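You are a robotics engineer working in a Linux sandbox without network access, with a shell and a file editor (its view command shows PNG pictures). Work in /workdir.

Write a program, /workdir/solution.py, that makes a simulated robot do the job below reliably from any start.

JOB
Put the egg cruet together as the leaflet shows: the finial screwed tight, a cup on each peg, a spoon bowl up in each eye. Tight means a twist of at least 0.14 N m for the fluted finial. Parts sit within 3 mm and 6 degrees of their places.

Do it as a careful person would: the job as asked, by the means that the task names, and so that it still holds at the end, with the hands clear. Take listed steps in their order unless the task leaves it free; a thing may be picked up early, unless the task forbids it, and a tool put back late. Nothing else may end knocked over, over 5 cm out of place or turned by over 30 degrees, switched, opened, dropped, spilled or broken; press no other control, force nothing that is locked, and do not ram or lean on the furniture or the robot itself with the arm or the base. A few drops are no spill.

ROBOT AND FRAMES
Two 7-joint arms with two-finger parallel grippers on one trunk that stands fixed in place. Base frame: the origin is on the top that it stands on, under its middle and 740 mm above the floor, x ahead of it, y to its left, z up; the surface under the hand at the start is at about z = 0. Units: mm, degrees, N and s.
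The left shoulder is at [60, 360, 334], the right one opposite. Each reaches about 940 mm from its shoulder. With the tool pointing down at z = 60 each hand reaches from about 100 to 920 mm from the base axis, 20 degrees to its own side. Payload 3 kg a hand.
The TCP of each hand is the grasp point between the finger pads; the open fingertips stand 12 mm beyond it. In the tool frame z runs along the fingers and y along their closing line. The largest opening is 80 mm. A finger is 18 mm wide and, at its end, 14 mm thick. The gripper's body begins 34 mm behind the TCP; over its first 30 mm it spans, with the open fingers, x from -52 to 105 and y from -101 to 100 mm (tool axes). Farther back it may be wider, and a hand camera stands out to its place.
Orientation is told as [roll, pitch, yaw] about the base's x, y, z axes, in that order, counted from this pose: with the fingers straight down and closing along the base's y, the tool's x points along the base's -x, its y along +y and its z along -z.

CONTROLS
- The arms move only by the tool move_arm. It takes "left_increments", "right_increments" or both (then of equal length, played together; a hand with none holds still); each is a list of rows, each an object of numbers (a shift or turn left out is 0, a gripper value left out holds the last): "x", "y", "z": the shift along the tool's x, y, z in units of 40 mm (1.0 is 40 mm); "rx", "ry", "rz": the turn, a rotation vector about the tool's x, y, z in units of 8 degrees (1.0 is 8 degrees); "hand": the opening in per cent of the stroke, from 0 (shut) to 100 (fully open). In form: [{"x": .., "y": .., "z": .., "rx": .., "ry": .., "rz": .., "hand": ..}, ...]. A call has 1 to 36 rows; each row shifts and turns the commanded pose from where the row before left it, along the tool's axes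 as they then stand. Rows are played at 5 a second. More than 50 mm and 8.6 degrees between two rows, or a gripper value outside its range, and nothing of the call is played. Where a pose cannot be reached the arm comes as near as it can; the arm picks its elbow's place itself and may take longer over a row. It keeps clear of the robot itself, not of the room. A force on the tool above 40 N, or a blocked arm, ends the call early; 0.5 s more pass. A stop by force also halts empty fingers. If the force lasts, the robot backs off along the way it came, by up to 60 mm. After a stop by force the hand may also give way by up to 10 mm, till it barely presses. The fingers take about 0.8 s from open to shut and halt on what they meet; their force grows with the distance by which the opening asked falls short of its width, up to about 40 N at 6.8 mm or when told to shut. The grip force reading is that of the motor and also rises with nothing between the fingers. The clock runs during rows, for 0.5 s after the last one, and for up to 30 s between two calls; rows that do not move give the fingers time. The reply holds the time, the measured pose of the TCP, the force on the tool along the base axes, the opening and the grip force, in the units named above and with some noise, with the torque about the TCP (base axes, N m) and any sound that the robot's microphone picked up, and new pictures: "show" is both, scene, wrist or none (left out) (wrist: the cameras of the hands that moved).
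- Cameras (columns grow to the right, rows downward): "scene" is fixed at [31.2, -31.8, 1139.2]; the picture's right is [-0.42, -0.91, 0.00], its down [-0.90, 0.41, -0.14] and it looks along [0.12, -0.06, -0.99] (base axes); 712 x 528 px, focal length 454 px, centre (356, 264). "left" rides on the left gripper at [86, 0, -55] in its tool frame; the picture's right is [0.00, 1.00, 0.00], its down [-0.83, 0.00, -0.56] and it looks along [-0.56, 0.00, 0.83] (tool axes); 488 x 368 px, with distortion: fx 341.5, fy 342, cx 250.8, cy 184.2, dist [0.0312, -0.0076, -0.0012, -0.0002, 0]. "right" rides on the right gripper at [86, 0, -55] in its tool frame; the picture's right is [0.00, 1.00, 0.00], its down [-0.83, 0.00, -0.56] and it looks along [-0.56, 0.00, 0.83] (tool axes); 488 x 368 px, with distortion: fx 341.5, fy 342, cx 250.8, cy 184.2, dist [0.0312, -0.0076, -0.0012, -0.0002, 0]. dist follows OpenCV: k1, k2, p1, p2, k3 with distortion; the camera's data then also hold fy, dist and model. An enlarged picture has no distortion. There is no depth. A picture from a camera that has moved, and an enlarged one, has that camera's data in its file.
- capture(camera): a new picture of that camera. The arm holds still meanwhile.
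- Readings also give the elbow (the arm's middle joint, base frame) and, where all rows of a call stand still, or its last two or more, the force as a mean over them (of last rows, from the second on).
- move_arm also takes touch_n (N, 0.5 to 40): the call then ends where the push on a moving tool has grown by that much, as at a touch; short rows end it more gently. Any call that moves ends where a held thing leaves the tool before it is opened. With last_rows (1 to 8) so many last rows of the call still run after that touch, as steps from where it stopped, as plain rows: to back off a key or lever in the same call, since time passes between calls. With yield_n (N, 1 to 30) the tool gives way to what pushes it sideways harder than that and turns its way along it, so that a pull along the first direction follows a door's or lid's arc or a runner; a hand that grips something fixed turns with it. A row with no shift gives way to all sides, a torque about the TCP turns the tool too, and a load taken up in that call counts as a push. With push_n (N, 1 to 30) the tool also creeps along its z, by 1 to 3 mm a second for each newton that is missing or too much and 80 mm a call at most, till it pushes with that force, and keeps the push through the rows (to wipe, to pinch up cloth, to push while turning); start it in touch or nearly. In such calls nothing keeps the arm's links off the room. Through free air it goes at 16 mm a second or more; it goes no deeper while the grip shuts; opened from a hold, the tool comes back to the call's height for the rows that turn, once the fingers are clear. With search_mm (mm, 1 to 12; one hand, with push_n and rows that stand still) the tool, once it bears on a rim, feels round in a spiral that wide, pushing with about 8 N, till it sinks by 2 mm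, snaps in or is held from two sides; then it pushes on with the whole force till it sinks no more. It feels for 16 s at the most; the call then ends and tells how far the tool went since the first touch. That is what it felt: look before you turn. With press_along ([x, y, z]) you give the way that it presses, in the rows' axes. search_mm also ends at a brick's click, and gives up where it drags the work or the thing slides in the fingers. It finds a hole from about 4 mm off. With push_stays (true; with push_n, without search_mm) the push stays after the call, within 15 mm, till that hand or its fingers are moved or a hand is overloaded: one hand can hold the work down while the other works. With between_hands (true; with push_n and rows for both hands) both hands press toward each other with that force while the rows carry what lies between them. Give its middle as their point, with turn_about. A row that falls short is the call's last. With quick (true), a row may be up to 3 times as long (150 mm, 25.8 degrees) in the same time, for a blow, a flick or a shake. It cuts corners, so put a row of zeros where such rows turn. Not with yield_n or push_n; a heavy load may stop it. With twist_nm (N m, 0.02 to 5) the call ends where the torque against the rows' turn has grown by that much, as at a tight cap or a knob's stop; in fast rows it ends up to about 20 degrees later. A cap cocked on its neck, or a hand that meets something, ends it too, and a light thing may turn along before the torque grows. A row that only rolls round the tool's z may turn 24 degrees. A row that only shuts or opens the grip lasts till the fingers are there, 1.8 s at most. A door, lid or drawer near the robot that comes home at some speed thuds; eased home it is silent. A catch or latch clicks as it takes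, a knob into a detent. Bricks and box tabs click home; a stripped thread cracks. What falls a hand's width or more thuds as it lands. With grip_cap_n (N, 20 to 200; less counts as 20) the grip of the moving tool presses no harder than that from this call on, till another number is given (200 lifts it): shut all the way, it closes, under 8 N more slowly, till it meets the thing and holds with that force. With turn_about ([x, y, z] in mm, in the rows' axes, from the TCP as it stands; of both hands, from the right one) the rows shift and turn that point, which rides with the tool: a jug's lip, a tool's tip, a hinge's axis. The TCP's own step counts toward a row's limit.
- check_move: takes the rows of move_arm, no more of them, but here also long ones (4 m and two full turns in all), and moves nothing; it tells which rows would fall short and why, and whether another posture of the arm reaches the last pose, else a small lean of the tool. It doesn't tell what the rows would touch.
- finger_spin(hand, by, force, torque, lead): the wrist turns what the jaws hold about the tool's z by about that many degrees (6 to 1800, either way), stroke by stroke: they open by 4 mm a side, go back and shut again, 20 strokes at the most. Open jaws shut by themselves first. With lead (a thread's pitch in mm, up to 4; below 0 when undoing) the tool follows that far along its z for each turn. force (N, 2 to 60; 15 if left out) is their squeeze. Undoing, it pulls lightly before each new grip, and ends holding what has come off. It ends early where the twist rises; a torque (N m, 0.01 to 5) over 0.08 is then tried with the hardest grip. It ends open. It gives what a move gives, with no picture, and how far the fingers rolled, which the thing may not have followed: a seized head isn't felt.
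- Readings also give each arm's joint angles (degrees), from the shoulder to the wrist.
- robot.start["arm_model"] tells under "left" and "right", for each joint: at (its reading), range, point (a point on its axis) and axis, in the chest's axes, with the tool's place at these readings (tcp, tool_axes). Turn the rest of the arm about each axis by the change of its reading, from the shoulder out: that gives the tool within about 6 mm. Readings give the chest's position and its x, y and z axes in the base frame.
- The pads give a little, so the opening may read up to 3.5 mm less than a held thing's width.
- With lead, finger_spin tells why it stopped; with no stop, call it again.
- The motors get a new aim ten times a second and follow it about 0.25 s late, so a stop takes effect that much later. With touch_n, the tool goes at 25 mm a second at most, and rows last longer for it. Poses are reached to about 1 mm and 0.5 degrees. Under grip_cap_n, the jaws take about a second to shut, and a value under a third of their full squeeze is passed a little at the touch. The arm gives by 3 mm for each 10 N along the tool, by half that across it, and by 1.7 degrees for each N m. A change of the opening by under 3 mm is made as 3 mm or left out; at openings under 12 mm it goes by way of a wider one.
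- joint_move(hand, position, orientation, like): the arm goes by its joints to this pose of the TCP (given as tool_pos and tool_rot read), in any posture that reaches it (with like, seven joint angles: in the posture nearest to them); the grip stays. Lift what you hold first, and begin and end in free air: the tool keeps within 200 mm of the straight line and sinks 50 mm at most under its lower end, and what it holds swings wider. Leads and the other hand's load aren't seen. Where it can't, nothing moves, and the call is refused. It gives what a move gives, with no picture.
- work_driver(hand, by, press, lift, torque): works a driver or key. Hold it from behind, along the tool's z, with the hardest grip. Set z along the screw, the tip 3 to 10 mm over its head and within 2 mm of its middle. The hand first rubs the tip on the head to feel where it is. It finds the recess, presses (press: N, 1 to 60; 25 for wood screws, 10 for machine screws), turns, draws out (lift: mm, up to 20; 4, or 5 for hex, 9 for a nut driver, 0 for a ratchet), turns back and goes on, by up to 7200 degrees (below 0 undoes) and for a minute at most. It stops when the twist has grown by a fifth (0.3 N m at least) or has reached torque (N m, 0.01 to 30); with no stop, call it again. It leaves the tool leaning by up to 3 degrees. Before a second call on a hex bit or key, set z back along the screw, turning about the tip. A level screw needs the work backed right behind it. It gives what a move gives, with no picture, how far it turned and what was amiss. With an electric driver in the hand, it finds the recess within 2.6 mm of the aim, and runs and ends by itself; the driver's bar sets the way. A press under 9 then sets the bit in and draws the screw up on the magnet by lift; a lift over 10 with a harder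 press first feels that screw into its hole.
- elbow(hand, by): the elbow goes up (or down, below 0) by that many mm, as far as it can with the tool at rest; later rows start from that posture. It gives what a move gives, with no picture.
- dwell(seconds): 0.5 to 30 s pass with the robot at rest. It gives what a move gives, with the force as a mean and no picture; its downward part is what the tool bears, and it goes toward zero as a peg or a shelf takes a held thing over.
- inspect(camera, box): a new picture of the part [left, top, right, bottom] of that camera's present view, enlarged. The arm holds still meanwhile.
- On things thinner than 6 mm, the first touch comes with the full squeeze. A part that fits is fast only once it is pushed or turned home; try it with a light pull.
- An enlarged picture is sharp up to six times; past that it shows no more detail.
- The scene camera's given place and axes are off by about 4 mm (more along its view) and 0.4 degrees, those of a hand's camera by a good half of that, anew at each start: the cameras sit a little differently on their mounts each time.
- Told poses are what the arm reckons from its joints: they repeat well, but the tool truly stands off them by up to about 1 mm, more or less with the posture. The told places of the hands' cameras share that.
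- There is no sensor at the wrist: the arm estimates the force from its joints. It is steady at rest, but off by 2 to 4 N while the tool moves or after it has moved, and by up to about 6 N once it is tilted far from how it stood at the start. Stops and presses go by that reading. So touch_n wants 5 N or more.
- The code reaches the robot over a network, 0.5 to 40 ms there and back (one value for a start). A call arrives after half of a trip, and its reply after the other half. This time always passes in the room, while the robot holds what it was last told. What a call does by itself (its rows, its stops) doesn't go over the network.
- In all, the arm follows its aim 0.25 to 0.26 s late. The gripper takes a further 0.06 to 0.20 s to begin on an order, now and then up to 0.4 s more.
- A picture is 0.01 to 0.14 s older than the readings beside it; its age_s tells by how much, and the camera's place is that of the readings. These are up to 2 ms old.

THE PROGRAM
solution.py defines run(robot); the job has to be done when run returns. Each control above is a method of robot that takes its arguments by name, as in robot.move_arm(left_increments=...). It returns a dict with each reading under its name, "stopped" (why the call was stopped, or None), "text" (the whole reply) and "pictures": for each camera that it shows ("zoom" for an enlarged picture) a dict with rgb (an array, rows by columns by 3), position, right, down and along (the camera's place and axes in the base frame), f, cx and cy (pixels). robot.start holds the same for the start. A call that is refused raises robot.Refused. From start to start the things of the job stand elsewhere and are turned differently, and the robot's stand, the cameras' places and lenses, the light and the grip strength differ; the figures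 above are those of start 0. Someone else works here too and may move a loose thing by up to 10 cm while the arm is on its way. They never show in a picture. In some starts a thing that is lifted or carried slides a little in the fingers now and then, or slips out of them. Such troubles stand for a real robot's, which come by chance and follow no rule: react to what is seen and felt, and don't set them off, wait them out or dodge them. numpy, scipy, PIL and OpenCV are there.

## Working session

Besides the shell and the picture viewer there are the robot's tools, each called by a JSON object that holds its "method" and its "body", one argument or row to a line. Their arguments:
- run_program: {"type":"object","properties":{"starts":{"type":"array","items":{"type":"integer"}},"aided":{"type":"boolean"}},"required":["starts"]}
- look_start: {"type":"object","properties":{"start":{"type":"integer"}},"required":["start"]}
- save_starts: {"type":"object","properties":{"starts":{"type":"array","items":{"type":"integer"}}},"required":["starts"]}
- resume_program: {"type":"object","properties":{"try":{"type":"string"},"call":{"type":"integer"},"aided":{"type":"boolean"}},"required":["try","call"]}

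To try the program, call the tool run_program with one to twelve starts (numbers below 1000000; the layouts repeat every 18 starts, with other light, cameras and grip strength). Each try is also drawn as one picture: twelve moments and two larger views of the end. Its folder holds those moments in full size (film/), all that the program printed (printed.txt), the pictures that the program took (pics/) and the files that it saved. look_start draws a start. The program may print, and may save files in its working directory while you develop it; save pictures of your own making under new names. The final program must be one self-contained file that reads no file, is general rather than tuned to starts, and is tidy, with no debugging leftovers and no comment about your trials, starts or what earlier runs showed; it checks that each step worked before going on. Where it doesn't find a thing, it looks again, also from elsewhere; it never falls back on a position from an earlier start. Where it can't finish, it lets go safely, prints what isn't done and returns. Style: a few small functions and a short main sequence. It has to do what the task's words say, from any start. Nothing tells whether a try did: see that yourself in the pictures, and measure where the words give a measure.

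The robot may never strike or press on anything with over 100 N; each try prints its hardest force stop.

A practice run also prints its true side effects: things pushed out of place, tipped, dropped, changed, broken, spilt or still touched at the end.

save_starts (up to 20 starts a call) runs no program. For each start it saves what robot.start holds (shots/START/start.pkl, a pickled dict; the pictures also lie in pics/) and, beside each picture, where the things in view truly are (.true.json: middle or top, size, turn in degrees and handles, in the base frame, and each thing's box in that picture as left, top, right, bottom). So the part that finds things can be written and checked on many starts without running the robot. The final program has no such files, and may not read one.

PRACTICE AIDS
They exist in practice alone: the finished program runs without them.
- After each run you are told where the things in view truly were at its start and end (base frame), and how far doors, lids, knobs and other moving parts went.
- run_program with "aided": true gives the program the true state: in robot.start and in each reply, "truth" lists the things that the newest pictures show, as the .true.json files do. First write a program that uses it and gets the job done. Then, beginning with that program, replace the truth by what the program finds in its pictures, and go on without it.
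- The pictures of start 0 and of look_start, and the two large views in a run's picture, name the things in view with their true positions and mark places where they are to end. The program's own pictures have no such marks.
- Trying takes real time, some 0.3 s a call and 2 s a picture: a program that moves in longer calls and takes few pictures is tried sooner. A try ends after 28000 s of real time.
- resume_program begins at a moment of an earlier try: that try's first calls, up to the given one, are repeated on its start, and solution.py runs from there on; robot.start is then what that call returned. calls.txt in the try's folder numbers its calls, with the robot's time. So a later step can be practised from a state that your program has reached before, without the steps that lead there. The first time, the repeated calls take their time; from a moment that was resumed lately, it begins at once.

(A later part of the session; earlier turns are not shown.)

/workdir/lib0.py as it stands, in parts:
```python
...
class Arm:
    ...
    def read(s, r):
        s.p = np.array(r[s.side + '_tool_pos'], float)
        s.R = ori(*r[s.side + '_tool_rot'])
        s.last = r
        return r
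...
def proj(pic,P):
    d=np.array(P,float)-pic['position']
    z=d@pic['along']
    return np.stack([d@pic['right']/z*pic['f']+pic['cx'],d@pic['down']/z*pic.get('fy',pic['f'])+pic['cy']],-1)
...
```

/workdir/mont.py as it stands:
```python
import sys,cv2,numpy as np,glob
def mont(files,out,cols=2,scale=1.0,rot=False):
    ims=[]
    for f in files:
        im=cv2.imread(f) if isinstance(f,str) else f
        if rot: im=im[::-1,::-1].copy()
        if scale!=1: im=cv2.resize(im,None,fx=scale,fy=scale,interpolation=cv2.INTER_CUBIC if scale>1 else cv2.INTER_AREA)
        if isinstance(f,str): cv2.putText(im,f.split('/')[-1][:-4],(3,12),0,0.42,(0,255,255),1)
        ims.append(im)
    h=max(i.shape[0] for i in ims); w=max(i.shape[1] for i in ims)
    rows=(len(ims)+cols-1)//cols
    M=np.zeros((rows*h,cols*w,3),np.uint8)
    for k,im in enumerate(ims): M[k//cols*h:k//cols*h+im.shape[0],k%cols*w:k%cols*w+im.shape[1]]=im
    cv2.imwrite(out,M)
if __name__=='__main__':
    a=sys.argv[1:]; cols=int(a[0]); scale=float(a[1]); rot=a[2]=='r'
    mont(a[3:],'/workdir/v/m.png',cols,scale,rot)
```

```bash
cd /workdir; P=runs/006_start15; head -17 $P/printed.txt | cut -c1-230; python3 mont.py 4 1 r $P/s_*.png $P/under*.png $P/c0*.png $P/c2*.png
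```

```text
JM right [ 250. -680.  400.] [ 249.4 -680.1  399.7] e 0.0 [-74. -35.  12. 141.   7.  73.  -6.] [-70.8, -34.3, 9.5, 141.0, 5.6, 73.0, -4.7] 3.5 None right_elbow: [36.0, -251.0, 641.0]
JM left [450. 350. 300.] [450.2 349.4 300.3] e 0.0 [ -9. -26.  10. 150.   5.  56.  -3.] [-9.3, -25.9, 10.6, 149.6, 5.4, 56.1, -2.7] 6.2 None right_elbow: [37.0, -250.9, 641.2]
JM left [355.  80. 260.] [354.8  79.3 259.6] e 0.0 [ 39.  -2.  -4. 131.  19.  80.  27.] [34.7, -2.1, 0.2, 131.1, 18.8, 80.5, 27.1] 9.8 None right_elbow: [36.0, -251.1, 641.0]
JM left [330.  80. 200.] [330.2  79.5 199.5] e 0.0 [ 42. -14.   5. 157.   2.  38.  45.] [40.9, -14.4, 5.5, 156.7, 2.3, 37.6, 44.3] 13.1 None right_elbow: [36.1, -250.8, 640.9]
JM left [355. 100. 220.] [355.1  99.6 220.2] e 0.0 [ 45. -13.  -1. 150. -10.  50. -39.] [46.7, -13.0, -2.9, 149.9, -10.0, 50.5, -39.3] 17.4 None right_elbow: [36.1, -250.8, 640.9]
JM left [355.  60. 220.] [354.7  60.3 220.2] e 0.0 [ 101.  -27.  -62.  154.  -28.   36. -207.] [101.2, -27.1, -61.8, 153.9, -28.1, 36.2, -206.7] 23.6 None right_elbow: [36.1, -250.8, 640.9]
JM left [380.  80. 220.] [379.7  79.9 219.8] e 0.0 [  44.  -13.   -1.  153.  -15.   34. -116.] [43.8, -13.1, -1.2, 153.6, -14.9, 34.1, -115.3] 28.0 None right_elbow: [36.1, -250.8, 640.9]
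JM left [ 284. -110.  147.] [ 284.1 -109.7  147.1] e 0.0 [  61.   11.    5.  138.  123.   20. -143.] [62.7, 10.9, 2.6, 138.1, 122.8, 20.3, -142.8] 33.6 None right_elbow: [36.1, -250.8, 640.9]
JM left [450. 350. 300.] [450.3 350.2 299.6] e 0.0 [ -9. -26.  10. 150.   5.  56.  -3.] [-9.5, -26.0, 10.7, 149.8, 5.5, 55.7, -2.8] 39.2 None right_elbow: [36.1, -250.8, 640.9]
JM right [ 349. -166.  145.] [ 349.2 -165.5  145.2] e 0.0 [  32.    8.   -6.  140.   18.   72. -167.] [26.6, 7.7, -1.0, 139.7, 17.5, 71.7, -165.9] 45.2 None right_elbow: [170.9, -305.9, 635.9]
JM right [ 354. -215.  166.] [ 354.2 -215.   166. ] e 0.0 [ 23.  -2.  -2. 146.  12.  68.  13.] [25.9, -1.4, -5.5, 146.3, 11.9, 68.3, 12.6] 51.7 None right_elbow: [130.1, -335.0, 652.1]
JM right [ 620. -300.  150.] [ 620.3 -299.9  150. ] e 0.0 [ 15.  18.  -9. 125.   4.  38.   3.] [14.4, 18.0, -8.3, 124.3, 4.2, 38.1, 3.4] 54.7 None right_elbow: [232.9, -327.7, 609.0]
JM left [250. 680. 400.] [249.2 679.7 400.7] e 0.0 [-74. -35.  12. 141.   7.  73.  -6.] [-70.8, -34.5, 9.5, 141.1, 5.6, 73.0, -4.6] 58.7 None right_elbow: [231.8, -327.9, 610.0]
REFUSED right [560. 420. 150.] 105.02498884985961 [57. 63.  0. 49. -0. 62. 57.] it found no way there; nothing moved
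JM right [ 250. -680.  400.] [ 249.6 -680.   399.7] e 0.0 [-74. -35.  12. 141.   7.  73.  -6.] [-70.9, -34.4, 9.7, 141.1, 5.5, 72.9, -4.4] 64.9 None right_elbow: [36.9, -249.9, 641.3]
JM left [321. 215. 250.] [320.6 215.  249.6] e 0.0 [ 17. -42.  14. 168.  11.  53. -10.] [17.6, -41.7, 13.1, 168.5, 11.0, 52.7, -9.4] 69.7 None right_elbow: [37.3, -251.0, 641.2]
left go [321. 215. 100.] -> [320.6 215.5 100.8] [-0.1, -0.1, -30.1] t 72.5 None [-0.3, 0.3, 1.6] 48.0
```

View /workdir/v/m.png

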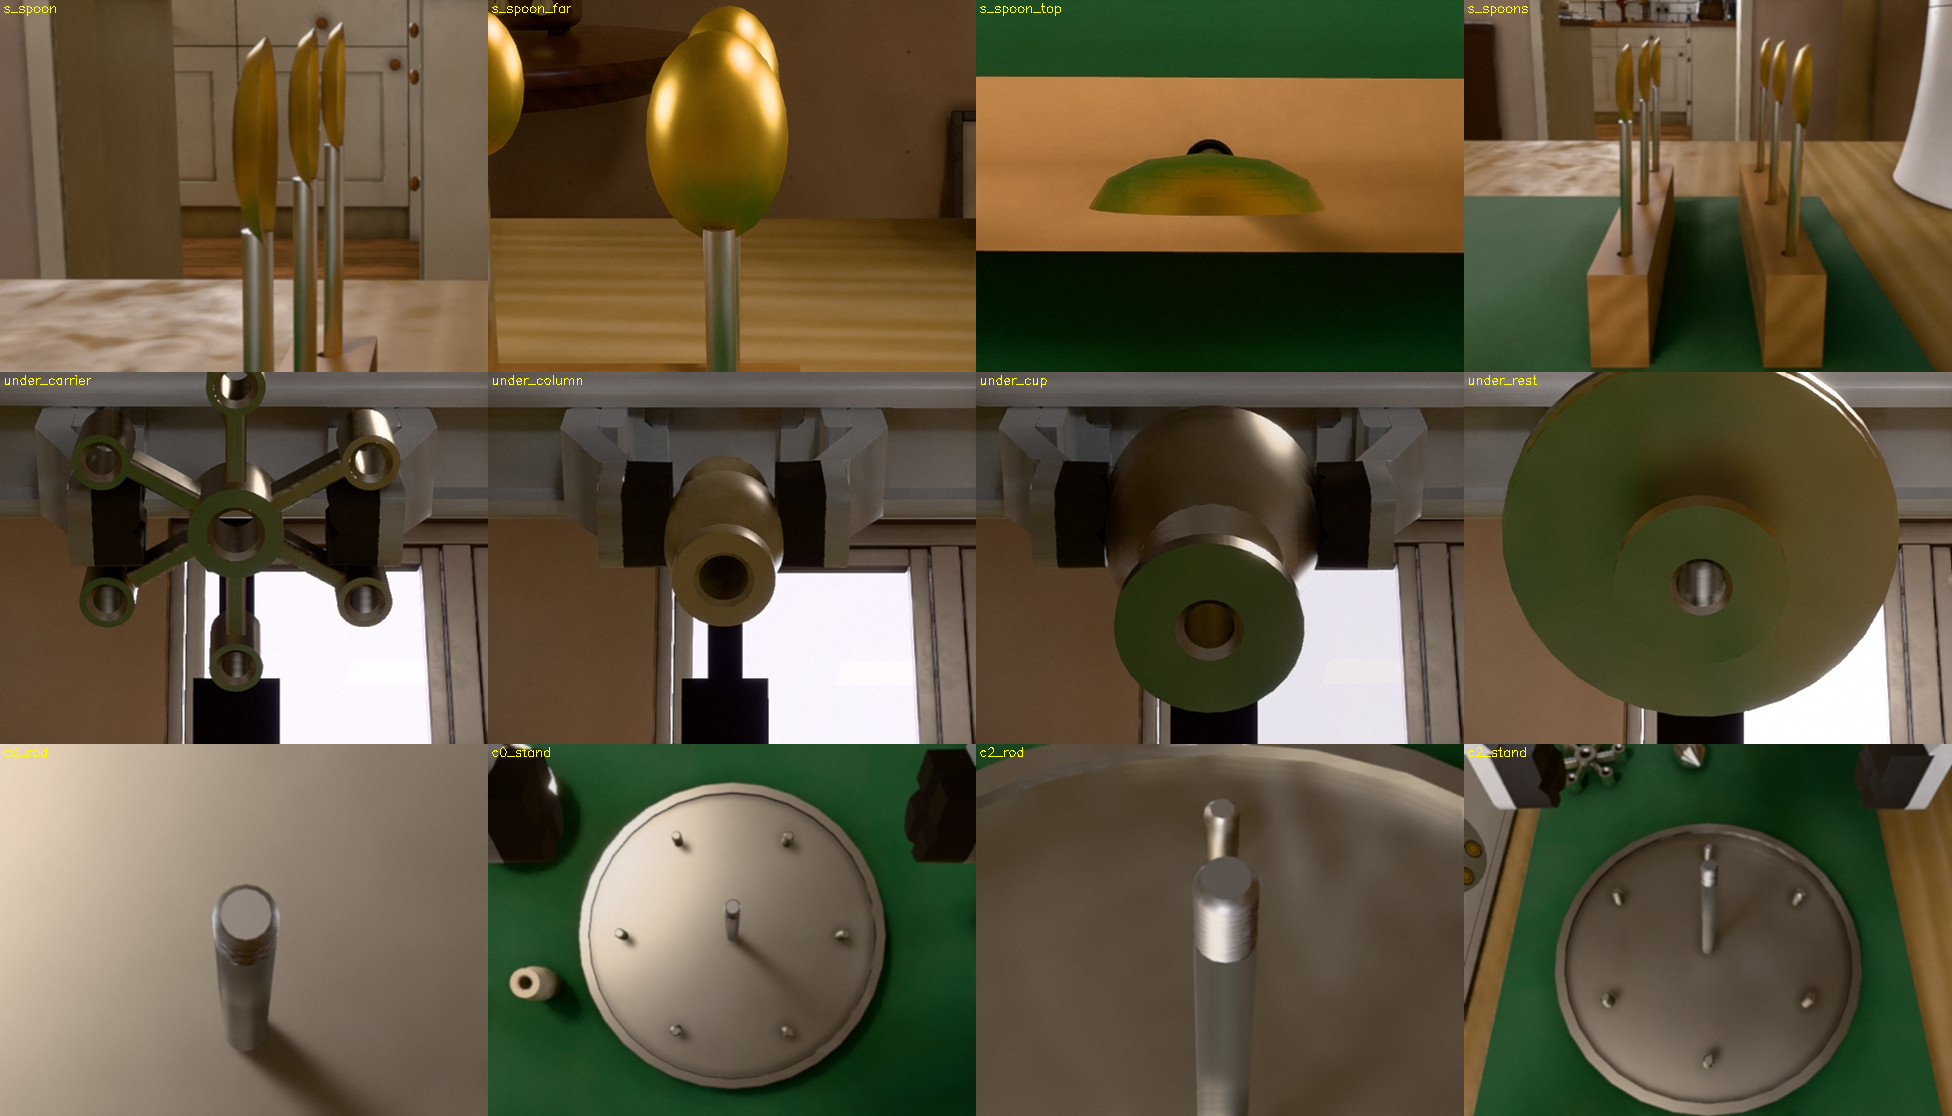

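```bash
cd /workdir; cat > rect.py <<'EOF'
import numpy as np, cv2, pickle
from lib0 import proj
def rect(f,c,w,z0,z1,s):
    p=pickle.load(open(f,'rb')); c=np.array([*c,0.]); d=c-p['position']; d[2]=0; d/=np.linalg.norm(d); u=np.cross(d,[0,0,1])
    r=np.arange(-w,w,1/s); z=np.arange(z1,z0,-1/s)
    P=c+r[None,:,None]*u+z[:,None,None]*np.array([0,0,1.])
    m=(proj(p,P)-0.5).astype(np.float32)
    im=cv2.remap(p['rgb'][...,::-1].copy(),m[...,0],m[...,1],cv2.INTER_CUBIC)
    im=(255*(im/255.)**0.7).astype(np.uint8)
    o=im.copy()
    for x in range(-w//5*5,w,5): cv2.line(o,(int((x+w)*s),0),(int((x+w)*s),2000),(255,255,0),1); cv2.putText(im,str(x),(int((x+w)*s),10),0,0.35,(0,255,255),1)
    for y in range(z0//5*5,z1,5): cv2.line(o,(0,int((z1-y)*s)),(2000,int((z1-y)*s)),(255,255,0),1); cv2.putText(im,str(y),(0,int((z1-y)*s)),0,0.35,(0,255,255),1)
    return cv2.addWeighted(im,0.75,o,0.25,0)
if __name__=='__main__':
    from mont import mont
    A='runs/003_start11/';B='runs/004_start11/';C='runs/006_start15/'
    mont([rect(B+'under_cup.pkl',(450,100),30,240,305,10),rect(B+'under_rest.pkl',(450,100),42,260,305,8),rect(B+'under_column.pkl',(450,100),20,260,305,13),
          rect(A+'a_finial.pkl',(355,-180),20,5,55,13),rect(A+'a_stand.pkl',(355,-20),110,0,150,3),rect(C+'s_spoon_far.pkl',(314,-166),20,75,125,13)],'v/m.png',3)
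EOF
python3 rect.py
```

```text
(no output)
```

View /workdir/v/m.png

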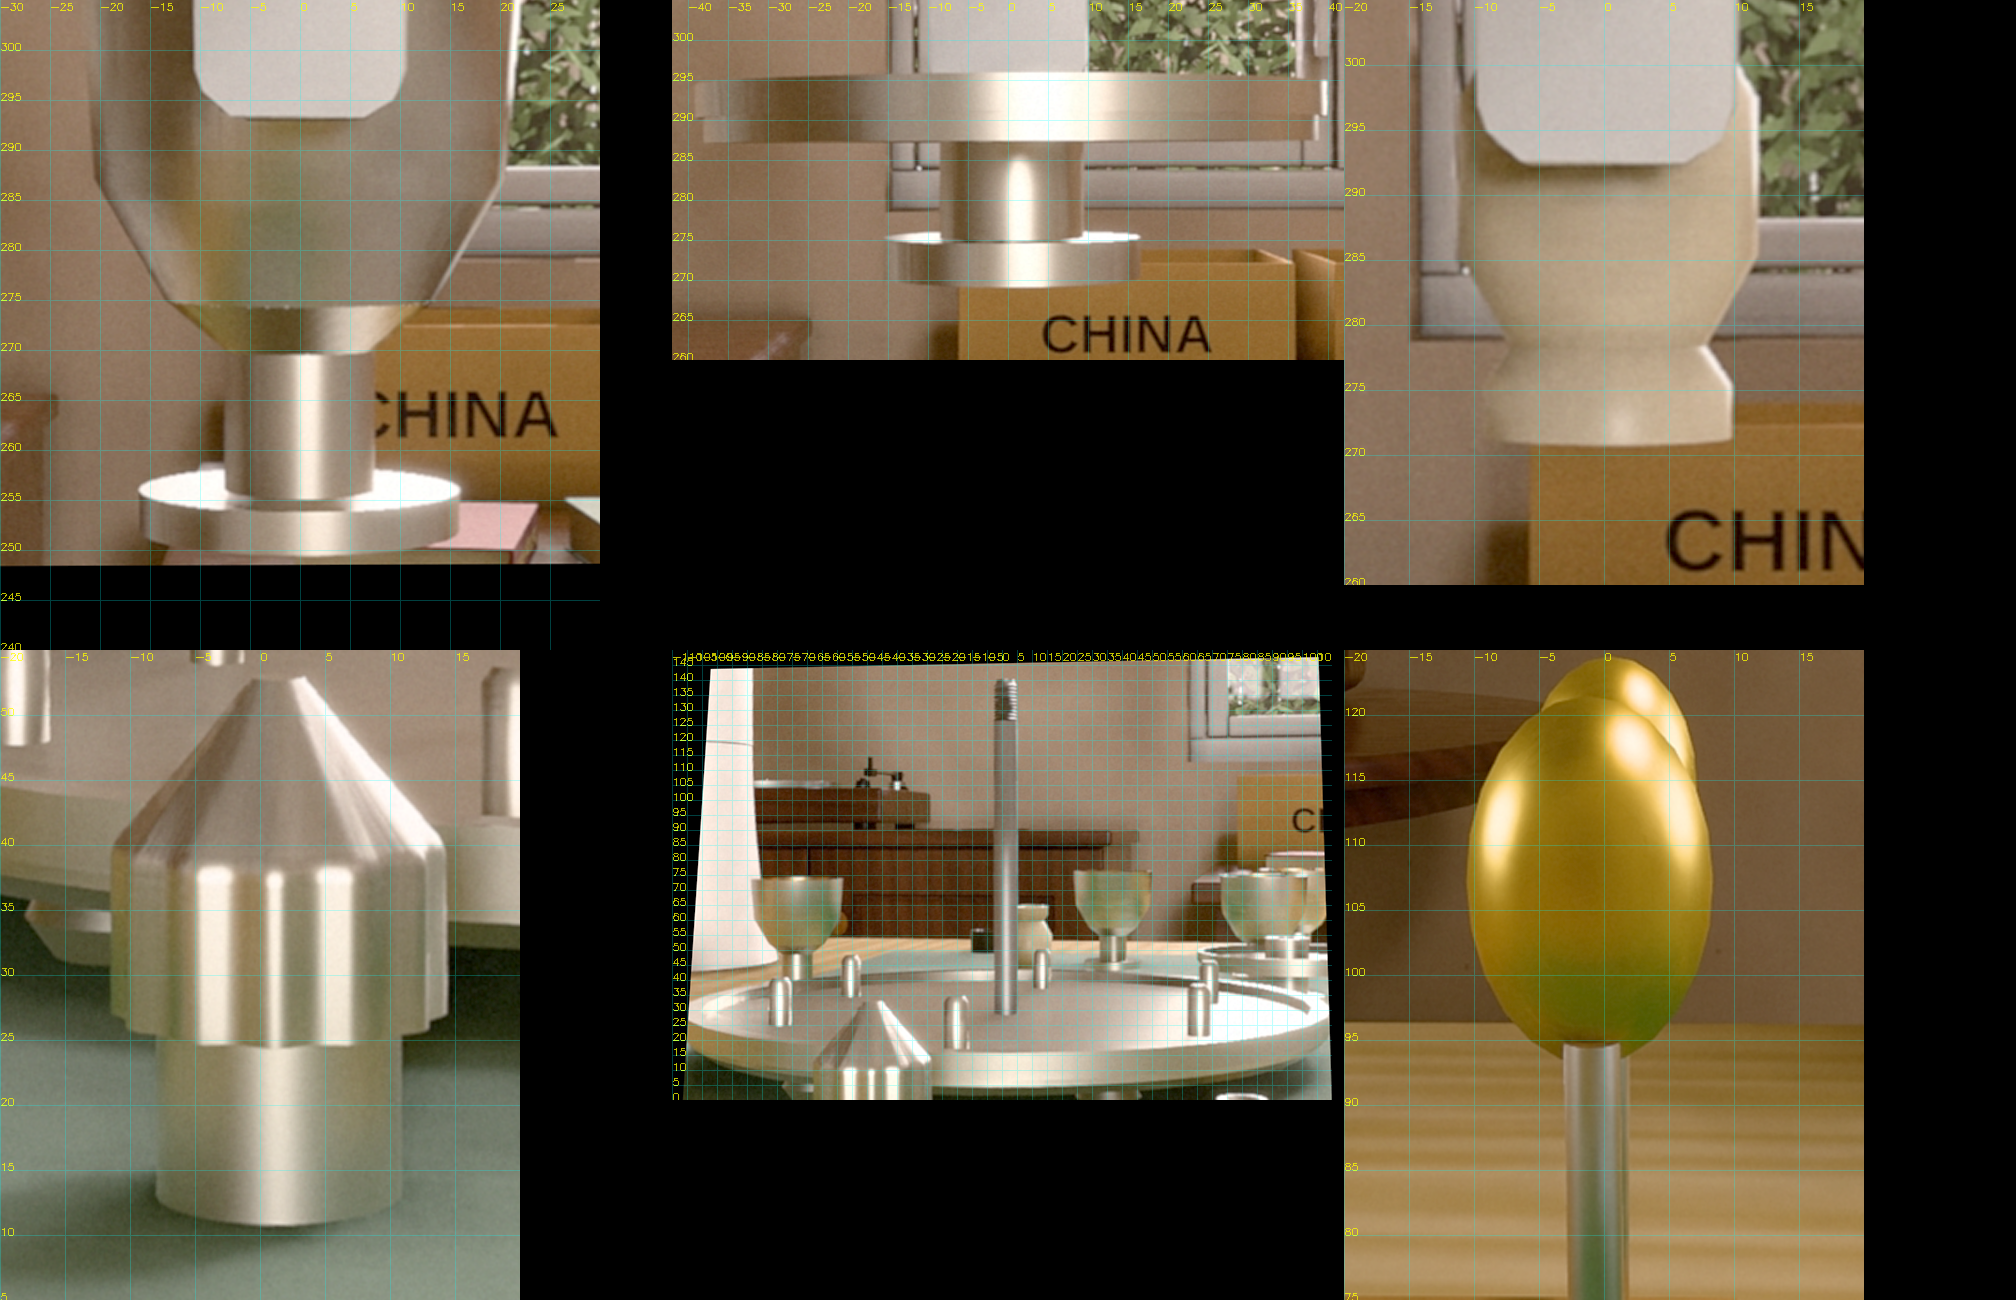

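```bash
mkdir -p /workdir/src; cd /workdir; cat > src/a_head.py <<'EOF'
"""Assemble the egg cruet: rest, column, carrier, collar, finial, six cups, six spoons.

Things are found by matching the outlines of their shapes to the edges in the hand cameras' pictures.
Grasps and arm postures are chosen against a model of what was seen. Poses are 4 x 4 matrices, lengths mm.
"""
import cv2
import numpy as np
from scipy.spatial.transform import Rotation

UP = np.array([0.0, 0.0, 1.0])


# ---------------------------------------------------------------- poses

def pose(position=(0, 0, 0), rotation=np.eye(3)):
    result = np.eye(4)
    result[:3, :3], result[:3, 3] = rotation, position
    return result


def turn(axis, degrees):
    return pose(rotation=Rotation.from_euler(axis, degrees, degrees=True).as_matrix())


def shift(x=0.0, y=0.0, z=0.0):
    return pose((x, y, z))


def twist(vector):
    """The pose of a shift (mm) and a rotation vector (degrees)."""
    return pose(vector[:3], Rotation.from_rotvec(vector[3:], degrees=True).as_matrix())


def untwist(frame):
    return np.r_[frame[:3, 3], Rotation.from_matrix(frame[:3, :3]).as_rotvec(degrees=True)]


def inverse(frame):
    return pose(-frame[:3, :3].T @ frame[:3, 3], frame[:3, :3].T)


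def apply(frame, points):
    return np.asarray(points, float) @ frame[:3, :3].T + frame[:3, 3]


def unit(vectors):
    return vectors / (np.linalg.norm(vectors, axis=-1, keepdims=True) + 1e-12)


def heading(vector):
    return np.degrees(np.arctan2(vector[1], vector[0]))


def lean(frame):
    """Degrees between a frame's z and the vertical."""
    return np.degrees(np.arccos(np.clip(frame[2, 2], -1, 1)))


def wrap(degrees, period=360.0):
    return (degrees + period / 2) % period - period / 2


def apart(a, b):
    return np.linalg.norm(a[:3, 3] - b[:3, 3])


EOF
cat > src/b_shape.py <<'EOF'
# ---------------------------------------------------------------- shapes

def spread(corners, spacing):
    """Evenly spaced points and directions along a polyline."""
    points, directions = [], []
    for a, b in zip(corners[:-1], corners[1:]):
        count = max(1, round(np.linalg.norm(b - a) / spacing))
        points.append(a + (np.arange(count)[:, None] + 0.5) / count * (b - a))
        directions.append(np.tile(unit(b - a), (count, 1)))
    return np.vstack(points), np.vstack(directions)


class Lathe:
    """A solid of revolution about an upright axis; its profile (radius, height) runs counter-clockwise."""
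    CELL = 0.2

    def __init__(self, profile, at=(0, 0), smooth=()):
        self.profile, self.at, self.smooth = np.array(profile, float), np.array([*at, 0.0]), smooth
        cells = np.round((self.profile + [0, 2]) / self.CELL).astype(np.int32)
        solid = np.zeros(cells.max(0)[::-1] + 8, np.uint8)
        cv2.fillPoly(solid, [cells], 1)
        self.solid = cv2.erode(solid, np.ones((5, 5), np.uint8)) > 0

    def contains(self, points):
        radius = np.hypot(points[..., 0] - self.at[0], points[..., 1] - self.at[1])
        rows = np.clip((points[..., 2] + 2) / self.CELL + 0.5, 0, self.solid.shape[0] - 1).astype(int)
        return self.solid[rows, np.minimum(radius / self.CELL + 0.5, self.solid.shape[1] - 1).astype(int)]

    def edges(self, eye, spacing):
        """Its creases, and its silhouette as seen from the eye."""
        for index, (radius, height) in enumerate(self.profile):
            if radius > 0 and index not in self.smooth:
                angles = np.linspace(0, 2 * np.pi, max(8, round(2 * np.pi * radius / spacing)), endpoint=False)
                ring = np.c_[np.cos(angles), np.sin(angles), 0 * angles]
                yield self.at + radius * ring + height * UP, np.cross(UP, ring)
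        eye = eye - self.at
        for (r0, z0), (r1, z1) in zip(self.profile[:-1], self.profile[1:]):
            if z1 - z0 > 0.5:
                cosine = (r0 + (r1 - r0) / (z1 - z0) * (eye[2] - z0)) / (np.hypot(*eye[:2]) + 1e-9)
                for side in (-1, 1) if abs(cosine) < 0.98 else ():
                    angle = np.arctan2(eye[1], eye[0]) + side * np.arccos(cosine)
                    out = np.array([np.cos(angle), np.sin(angle), 0])
                    yield spread(self.at + np.array([r0 * out + z0 * UP, r1 * out + z1 * UP]), spacing)


class Shape:
    """Lathes and sharp edges (wires) in a thing's own frame: origin under its middle, z up when it stands."""

    def __init__(self, lathes=(), wires=(), spacing=1.0):
        self.lathes, self.wires, self.spacing = lathes, [np.array(w, float) for w in wires], spacing
        angles = np.radians(np.arange(0, 360, 22.5))
        rings = [lathe.at + np.c_[r * np.cos(angles), r * np.sin(angles), z + 0 * angles]
                 for lathe in lathes for r, z in lathe.profile if r > 0]
        self.hull = np.vstack(rings + self.wires)
        self.height, self.radius = self.hull[:, 2].max(), np.hypot(*self.hull[:, :2].T).max()

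    def contains(self, points):
        inside = np.zeros(points.shape[:-1], bool)
        for lathe in self.lathes:
            inside |= lathe.contains(points)
        return inside

    def outline(self, eye, coarseness=1.0):
        """Points and directions of the edges that the shape does not itself hide from the eye."""
        spacing = self.spacing * coarseness
        edges = [edge for lathe in self.lathes for edge in lathe.edges(eye, spacing)]
        edges += [spread(wire, spacing) for wire in self.wires]
        points, directions = (np.vstack(column) for column in zip(*edges))
        steps = np.arange(0.8, np.hypot(self.height, 2 * self.radius) if self.lathes else 0, 1.5)
        seen = ~self.contains(points[:, None] + steps[:, None] * unit(eye - points)[:, None]).any(1)
        return points[seen], directions[seen]


EOF
cat > src/d_view.py <<'EOF'
# ---------------------------------------------------------------- pictures

class View:
    """An undistorted picture with its camera and the strength of its edges."""

    def __init__(self, picture, mount_error=np.eye(4)):
        axes = Rotation.from_matrix(np.array([picture[k] for k in ("right", "down", "along")]).T).as_matrix()
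        self.told = pose(picture["position"], axes)
        self.camera = self.told @ mount_error
        self.focal = np.array([picture["f"], picture.get("fy", picture["f"])])
        self.centre = np.array([picture["cx"], picture["cy"]]) - 0.5
        self.rgb = np.ascontiguousarray(picture["rgb"], np.uint8)
        if picture.get("dist") is not None:
            lens = np.array([[self.focal[0], 0, self.centre[0]], [0, self.focal[1], self.centre[1]], [0, 0, 1]])
            self.rgb = cv2.undistort(self.rgb, lens, np.array(picture["dist"], float))
        self.size = np.array(self.rgb.shape[1::-1])
        self.blocked = np.zeros(self.rgb.shape[:2], np.uint8)
        logs = np.log(cv2.GaussianBlur(self.rgb.astype(np.float32), (0, 0), 0.8) + 20)
        colours = logs @ np.float32([[1 / 3, 1, 0.35], [1 / 3, -1, 0.35], [1 / 3, 0, -0.7]])
        gx, gy = (cv2.Scharr(colours, -1, *axis) / 32 for axis in ((1, 0), (0, 1)))
        self.tensor = np.dstack([(gx * gx).sum(2), 2 * (gx * gy).sum(2), (gy * gy).sum(2)])
        self.noise = max(np.sqrt(np.percentile(self.tensor[..., 0] + self.tensor[..., 2], 30)), 0.003)

    @property
    def eye(self):
        return self.camera[:3, 3]

    def project(self, points):
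        local = (points - self.eye) @ self.camera[:3, :3]
        return local[..., :2] / np.maximum(local[..., 2:], 1.0) * self.focal + self.centre

    def scale(self, point):
        """Pixels a millimetre at that point."""
        return self.focal[0] / max((point - self.eye) @ self.camera[:3, 2], 1.0)

    def normals(self, points, directions):
        along = unit(self.project(points + 0.1 * directions) - self.project(points))
        return along[..., ::-1] * [1, -1]

    def shows(self, pixels):
        within = ((pixels >= 3) & (pixels <= self.size - 4)).all(-1)
        column, row = np.moveaxis(np.clip(pixels, 0, self.size - 1).astype(int), -1, 0)
        return within & (self.blocked[row, column] == 0)

    def block(self, points, grow=0):
        """Disregard what lies behind the convex hull of these points."""
        corners = cv2.convexHull(np.clip(self.project(points), -5000, 5000).astype(np.int32))
        cv2.fillConvexPoly(self.blocked, corners, 1)
        cv2.polylines(self.blocked, [corners], True, 1, 1 + 2 * int(grow))

    def strength(self, pixels, normals):
        """How far the contrast across the normals exceeds that along them, in units of the noise."""
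        grid = pixels.astype(np.float32)
        xx, xy, yy = np.moveaxis(cv2.remap(self.tensor, grid[..., 0], grid[..., 1], cv2.INTER_LINEAR), -1, 0)
        across = np.maximum(xx * normals[..., 0] ** 2 + xy * normals[..., 0] * normals[..., 1]
                            + yy * normals[..., 1] ** 2, 0)
        return np.maximum(np.sqrt(across) - 1.5 * np.sqrt(np.maximum(xx + yy - across, 0)), 0) / self.noise

    def nearest_edges(self, points, directions, reach):
        """For each model point: its normal, the pixels to the likeliest edge along it, and that edge's weight."""
        pixels, normals = self.project(points), self.normals(points, directions)
        step = max(0.5, reach / 8)
        offsets = np.arange(-12 * step - 2 * step, 12 * step + 2.5 * step, step)
        profile = self.strength(pixels[:, None] + offsets[:, None] * normals[:, None], normals[:, None])
        before, middle, after = profile[:, :-2], profile[:, 1:-1], profile[:, 2:]
        distance = offsets[1:-1] + step * (before - after) / np.minimum(2 * (before - 2 * middle + after), -1e-6)
        weight = (middle > before) * (middle >= after) * trust(middle) * np.exp(-0.5 * (distance / reach) ** 2)
        best = np.arange(len(points)), weight.argmax(1)
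        return normals, np.clip(distance[best], -3 * reach, 3 * reach), weight[best] * self.shows(pixels)


def trust(strength):
    return strength ** 2 / (strength ** 2 + 9)


def edge_equations(view, points, directions, frame, reach):
    """Weighted pixel errors of an outline, and how a small twist of the frame about its origin changes them."""
    normals, errors, weights = view.nearest_edges(points, directions, reach)
    local, pixels = apply(inverse(frame), points), view.project(points)
    moved = [view.project(apply(frame @ twist(0.01 * axis), local)) for axis in np.eye(6)]
    slopes = np.array([((m - pixels) * normals).sum(1) / 0.01 for m in moved]).T
    return slopes * np.sqrt(weights)[:, None], errors * np.sqrt(weights), weights


EOF
cat > shapefit.py <<'EOF'
import pickle,sys
exec(open('src/a_head.py').read()+open('src/b_shape.py').read()+open('src/d_view.py').read())
from mont import mont
def ring(r,n=6,a0=0): return [(r*np.cos(a),r*np.sin(a)) for a in np.radians(a0+np.arange(n)*360/n)]
def tube(ri,ro,h,c,cb=None):
    cb=c if cb is None else cb
    return [(ri,cb),(ri+cb,0),(ro,0),(ro,h),(ri+c,h),(ri,h-c),(ri,cb)]
M={}
M['cup']=(dict(f=16,fz=4.5,s=7.5,sz=18.5,a=13,az=23,b=20.5,bz=36,c=21.7,ci=19.3,d=10.5,dz=26,h=3.5,hc=1.8),
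  lambda p:Shape([Lathe([(0,17),(p['h'],17),(p['h'],p['hc']),(p['h']+p['hc'],0),(p['f'],0),(p['f'],p['fz']),(p['s'],p['fz']),(p['s'],p['sz']),(p['a'],p['az']),(p['b'],p['bz']),(p['c'],54),(p['ci'],54),(p['b']-2.3,p['bz']+.5),(p['d'],p['dz']),(0,p['dz'])],smooth=(1,9,12))]))
M['rest']=(dict(f=16,fz=5.5,s=9,sz=17.5,a=38,az=21,bz=26,b=35.5,h=4.3,hc=1.3,hub=9,top=30),
  lambda p:Shape([Lathe([(p['h'],p['hc']),(p['h']+p['hc'],0),(p['f'],0),(p['f'],p['fz']),(p['s'],p['fz']),(p['s'],p['sz']),(p['a'],p['sz']),(p['a'],p['bz']),(p['b'],p['bz']),(p['b'],p['az']),(p['hub'],p['az']),(p['hub'],30),(p['h'],30)])]))
M['column']=(dict(f=9,fz=4,s=7.3,sz=7,a=10.7,az=14,h=4.3,hc=1.2),
  lambda p:Shape([Lathe([(p['h'],p['hc']),(p['h']+p['hc'],0),(p['f'],0),(p['f'],p['fz']),(p['s'],p['sz']),(p['a'],p['az']),(p['a'],40-p['az']),(p['s'],40-p['sz']),(p['f'],40-p['fz']),(p['f'],40),(p['h']+p['hc'],40),(p['h'],40-p['hc'])],smooth=(5,6))],spacing=.7))
M['finial']=(dict(f=9.5,fz=13.5,a=12.7,az=27,t=2),
  lambda p:Shape([Lathe([(0,15),(4,15),(4,0),(p['f'],0),(p['f'],p['fz']),(p['a'],p['fz']),(p['a'],p['az']),(p['t'],40),(0,40)],smooth=(1,))],spacing=.7))
M['collar']=(dict(f=9,h=4.3,c=1.1), lambda p:Shape([Lathe(tube(p['h'],p['f'],14,p['c'])[:-1])],spacing=.5))
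M['carrier']=(dict(f=9,h=4.3,c=1.1,R=30,e=5.4,eh=2.9,ec=1.1), lambda p:Shape([Lathe(tube(p['h'],p['f'],16,p['c'])[:-1])]+[Lathe(tube(p['eh'],p['e'],16,p['ec'])[:-1],at) for at in ring(p['R'])]))
M['stand']=(dict(R=104.3,Ri=98.5,z0=10,z1=20,fl=16,P=75,pr=3.1,pz=31,pc=1.2,r=3.9,rc=1.2,th=114),
  lambda p:Shape([Lathe([(0,p['z0']),(p['R'],p['z0']),(p['R'],p['z1']),(p['Ri'],p['z1']),(p['Ri'],p['fl']),(0,p['fl'])]),
     Lathe([(0,p['fl']),(p['r'],p['fl']),(p['r'],p['th']),(p['r'],128-p['rc']),(p['r']-p['rc'],128),(0,128)],smooth=(3,))]+
     [Lathe([(0,p['fl']),(p['pr'],p['fl']),(p['pr'],p['pz']-p['pc']),(p['pr']-p['pc'],p['pz']),(0,p['pz'])],at,smooth=(2,)) for at in ring(p['P'],6,30)],spacing=1.5))
def draw(v,sh,T,s=1.0):
    P,D=sh.outline(apply(inverse(T),v.eye)); px=v.project(apply(T,P))
    im=cv2.resize((255*(v.rgb[...,::-1]/255.)**.7).astype(np.uint8),None,fx=s,fy=s,interpolation=cv2.INTER_CUBIC)
    for u,ok in zip(px,v.shows(px)):
        if ok: cv2.circle(im,tuple(np.round((u+.5)*s-.5).astype(int)),1,(255,0,255),-1) if s>1.4 else im.__setitem__((int(u[1]*s+.5),int(u[0]*s+.5)),(255,0,255))
    return im
def coarse(v,sh,T,R=6):
    P,D=sh.outline(apply(inverse(T),v.eye),2); P=apply(T,P); D=D@T[:3,:3].T
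    sc=v.scale(T[:3,3]); g=np.arange(-R*sc,R*sc,1.5); o=np.stack(np.meshgrid(g,g),-1).reshape(-1,2)
    px=v.project(P); n=v.normals(P,D); best=None
    for k in range(0,len(o),20000):
        s=trust(v.strength(px[None]+o[k:k+20000,None],n[None])).mean(1)
        if best is None or s.max()>best[0]: best=(s.max(),o[k+s.argmax()])
    return shift(*(v.camera[:3,:2]@best[1]/sc))@T
def bundle(name,obs,fixed=()):
    p,mk=M[name]; p=dict(p); keys=[k for k in p if k not in fixed]
    V=[View(pickle.load(open(f,'rb'))) for f,_ in obs]; sh=mk(p); T=[coarse(v,sh,t) for v,(_,t) in zip(V,obs)]; T0=[t.copy() for t in T]
    for it,reach in enumerate([4,4,4,3,3,3,2,2,2,1.5,1.5,1.5,1.2,1.2]):
        sh=mk(p); n=len(keys)+6*len(V); A=np.zeros((n,n)); b=np.zeros(n); sc=[]
        for i,v in enumerate(V):
            eye=apply(inverse(T[i]),v.eye); P,D=sh.outline(eye); W=apply(T[i],P); Dw=D@T[i][:3,:3].T
            J,e,w=edge_equations(v,W,Dw,T[i],reach); nn=v.normals(W,Dw); px=v.project(W); sc.append(round(w.sum()/max(1,v.shows(px).sum()),2))
            F=np.zeros((len(e),n)); F[:,len(keys)+6*i:len(keys)+6*i+6]=J
            if it>=2:
              from scipy.spatial import cKDTree
              for j,k in enumerate(keys):
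                q=dict(p); q[k]+=0.02; s2=mk(q); ed=[x for l in s2.lathes for x in l.edges(eye,s2.spacing)]+[spread(x,s2.spacing) for x in s2.wires]; P2=np.vstack([x[0] for x in ed])
                d,idx=cKDTree(P2).query(P); F[:,j]=((v.project(apply(T[i],P2[idx]))-px)*nn).sum(1)/.02*np.sqrt(w)*(d<.1)
            A+=F.T@F; b+=F.T@e
            sl=slice(len(keys)+6*i,len(keys)+6*i+6); pr=np.array([3,3,3,10,10,3.]); A[sl,sl]+=np.diag(pr); b[sl]+=pr*untwist(inverse(T[i])@T0[i])
        A[range(len(keys)),range(len(keys))]+=30
        d=np.linalg.solve(A,b)
        for j,k in enumerate(keys): p[k]+=d[j]
        T=[t@twist(d[len(keys)+6*i:][:6]) for i,t in enumerate(T)]
    print(name,{k:round(float(x),2) for k,x in p.items()},sc); print('  ',[np.r_[(t[:3,3]-o[1][:3,3]),lean(t)].round(1).tolist() for t,o in zip(T,obs)])
    return [draw(v,mk(p),t) for v,t in zip(V,T)]
if __name__=='__main__':
    A='runs/003_start11/';B='runs/004_start11/';C='runs/006_start15/'
    DOWN=np.diag([-1.,1,-1]); held=shift(450,50,350)@turn('z',-90)@turn('y',-45)
    ims=[]
    ims+=bundle('cup',[(A+'a_cup.pkl',shift(459,336,9)),(B+'in_cup.pkl',shift(357,295,197)),(B+'side_cup.pkl',shift(450,100,247)),(B+'under_cup.pkl',shift(450,100,249)),(C+'under_cup.pkl',held@shift(0,0,-53))])
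    ims+=bundle('rest',[(B+'in_rest.pkl',shift(450,140,216)),(B+'side_rest.pkl',shift(450,100,266)),(B+'under_rest.pkl',shift(450,100,267)),(C+'under_rest.pkl',held@shift(0,0,-34))],['top'])
    ims+=bundle('column',[(B+'in_column.pkl',shift(327,188,217)),(B+'side_column.pkl',shift(450,100,267)),(B+'under_column.pkl',shift(450,100,268)),(C+'under_column.pkl',held@shift(0,0,-33))])
    ims+=bundle('finial',[(A+'a_finial.pkl',shift(355,-180,9)),(A+'b_finial.pkl',shift(355,-180,9))])
    ims+=bundle('collar',[(A+'a_collar.pkl',shift(268,375,9))])
    ims+=bundle('carrier',[(A+'a_carrier.pkl',shift(450,-180,9)),(A+'b_carrier.pkl',shift(450,-180,9)),(C+'under_carrier.pkl',held@shift(0,0,-13))])
    ims+=bundle('stand',[(A+'a_stand.pkl',shift(355,-20,9)),(A+'a_peg.pkl',shift(355,-20,9)),(A+'b_stand.pkl',shift(355,-20,9))]+[(C+f'c{i}_{w}.pkl',shift(355,80,9)) for i in (1,2,3) for w in ('stand','rod')])[:5]
    mont(ims,'v/m.png',5,0.8,True)
EOF
time python3 shapefit.py
```

```text
cup {'f': 16.01, 'fz': 4.13, 's': 7.42, 'sz': 18.07, 'a': 13.54, 'az': 22.96, 'b': 20.38, 'bz': 34.85, 'c': 22.02, 'ci': 19.17, 'd': 10.86, 'dz': 26.27, 'h': 4.21, 'hc': 1.57} [np.float64(0.77), np.float64(0.33), np.float64(0.63), np.float64(0.58), np.float64(0.79)]
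   [[2.5, -5.8, -0.5, 0.2], [3.5, 0.4, -3.8, 2.6], [0.1, 1.0, 4.8, 0.8], [-0.1, -0.2, 3.2, 0.8], [-2.0, 3.4, 2.9, 44.8]]
rest {'f': 15.82, 'fz': 5.01, 's': 8.59, 'sz': 16.79, 'a': 37.74, 'az': 20.03, 'bz': 25.01, 'b': 36.96, 'h': 4.41, 'hc': 1.29, 'hub': 9.12, 'top': 30.0} [np.float64(0.27), np.float64(0.37), np.float64(0.35), np.float64(0.64)]
   [[0.5, 2.3, -2.6, 1.3], [1.0, -0.4, 4.1, 0.5], [0.3, -2.6, 3.6, 0.5], [-0.7, -0.5, 0.1, 43.6]]
column {'f': 9.3, 'fz': 3.94, 's': 7.88, 'sz': 7.69, 'a': 11.45, 'az': 13.99, 'h': 4.43, 'hc': 1.06} [np.float64(0.2), np.float64(0.24), np.float64(0.28), np.float64(0.78)]
   [[1.3, 1.8, -6.1, 1.9], [0.8, -2.0, 4.7, 0.1], [0.2, -2.1, 3.4, 0.5], [-1.4, 0.1, 1.7, 44.9]]
finial {'f': 9.44, 'fz': 13.96, 'a': 12.88, 'az': 27.03, 't': 1.71} [np.float64(0.52), np.float64(0.37)]
   [[1.2, 1.2, 4.0, 0.7], [3.6, -2.0, -1.1, 0.4]]
collar {'f': 9.31, 'h': 4.5, 'c': 1.06} [np.float64(0.79)]
   [[3.8, -4.6, -0.2, 0.3]]
carrier {'f': 9.44, 'h': 4.37, 'c': 1.31, 'R': 29.71, 'e': 5.62, 'eh': 2.79, 'ec': 1.34} [np.float64(0.62), np.float64(0.69), np.float64(0.66)]
   [[0.5, 0.6, 4.4, 0.2], [2.7, -2.1, 0.4, 0.2], [-1.5, 1.3, 2.4, 45.2]]
stand {'R': 104.96, 'Ri': 98.35, 'z0': 10.42, 'z1': 20.47, 'fl': 16.49, 'P': 75.03, 'pr': 3.25, 'pz': 31.69, 'pc': 1.08, 'r': 3.85, 'rc': 0.87, 'th': 114.09} [np.float64(0.53), np.float64(0.47), np.float64(0.74), np.float64(0.77), np.float64(0.78), np.float64(0.78), np.float64(0.64), np.float64(0.8), np.float64(0.84)]
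   [[1.5, -1.3, 3.7, 0.2], [1.3, -0.2, 3.2, 0.3], [3.3, -1.8, 1.2, 0.7], [2.0, -0.7, -1.9, 0.2], [1.8, -1.0, -2.3, 0.1], [0.2, -1.1, -2.0, 0.1], [0.2, 0.7, 0.5, 0.1], [0.8, 0.4, -2.0, 0.3], [0.8, -0.4, -1.2, 0.2]]
real	0m22.125s
user	0m36.776s
sys	0m0.388s
```

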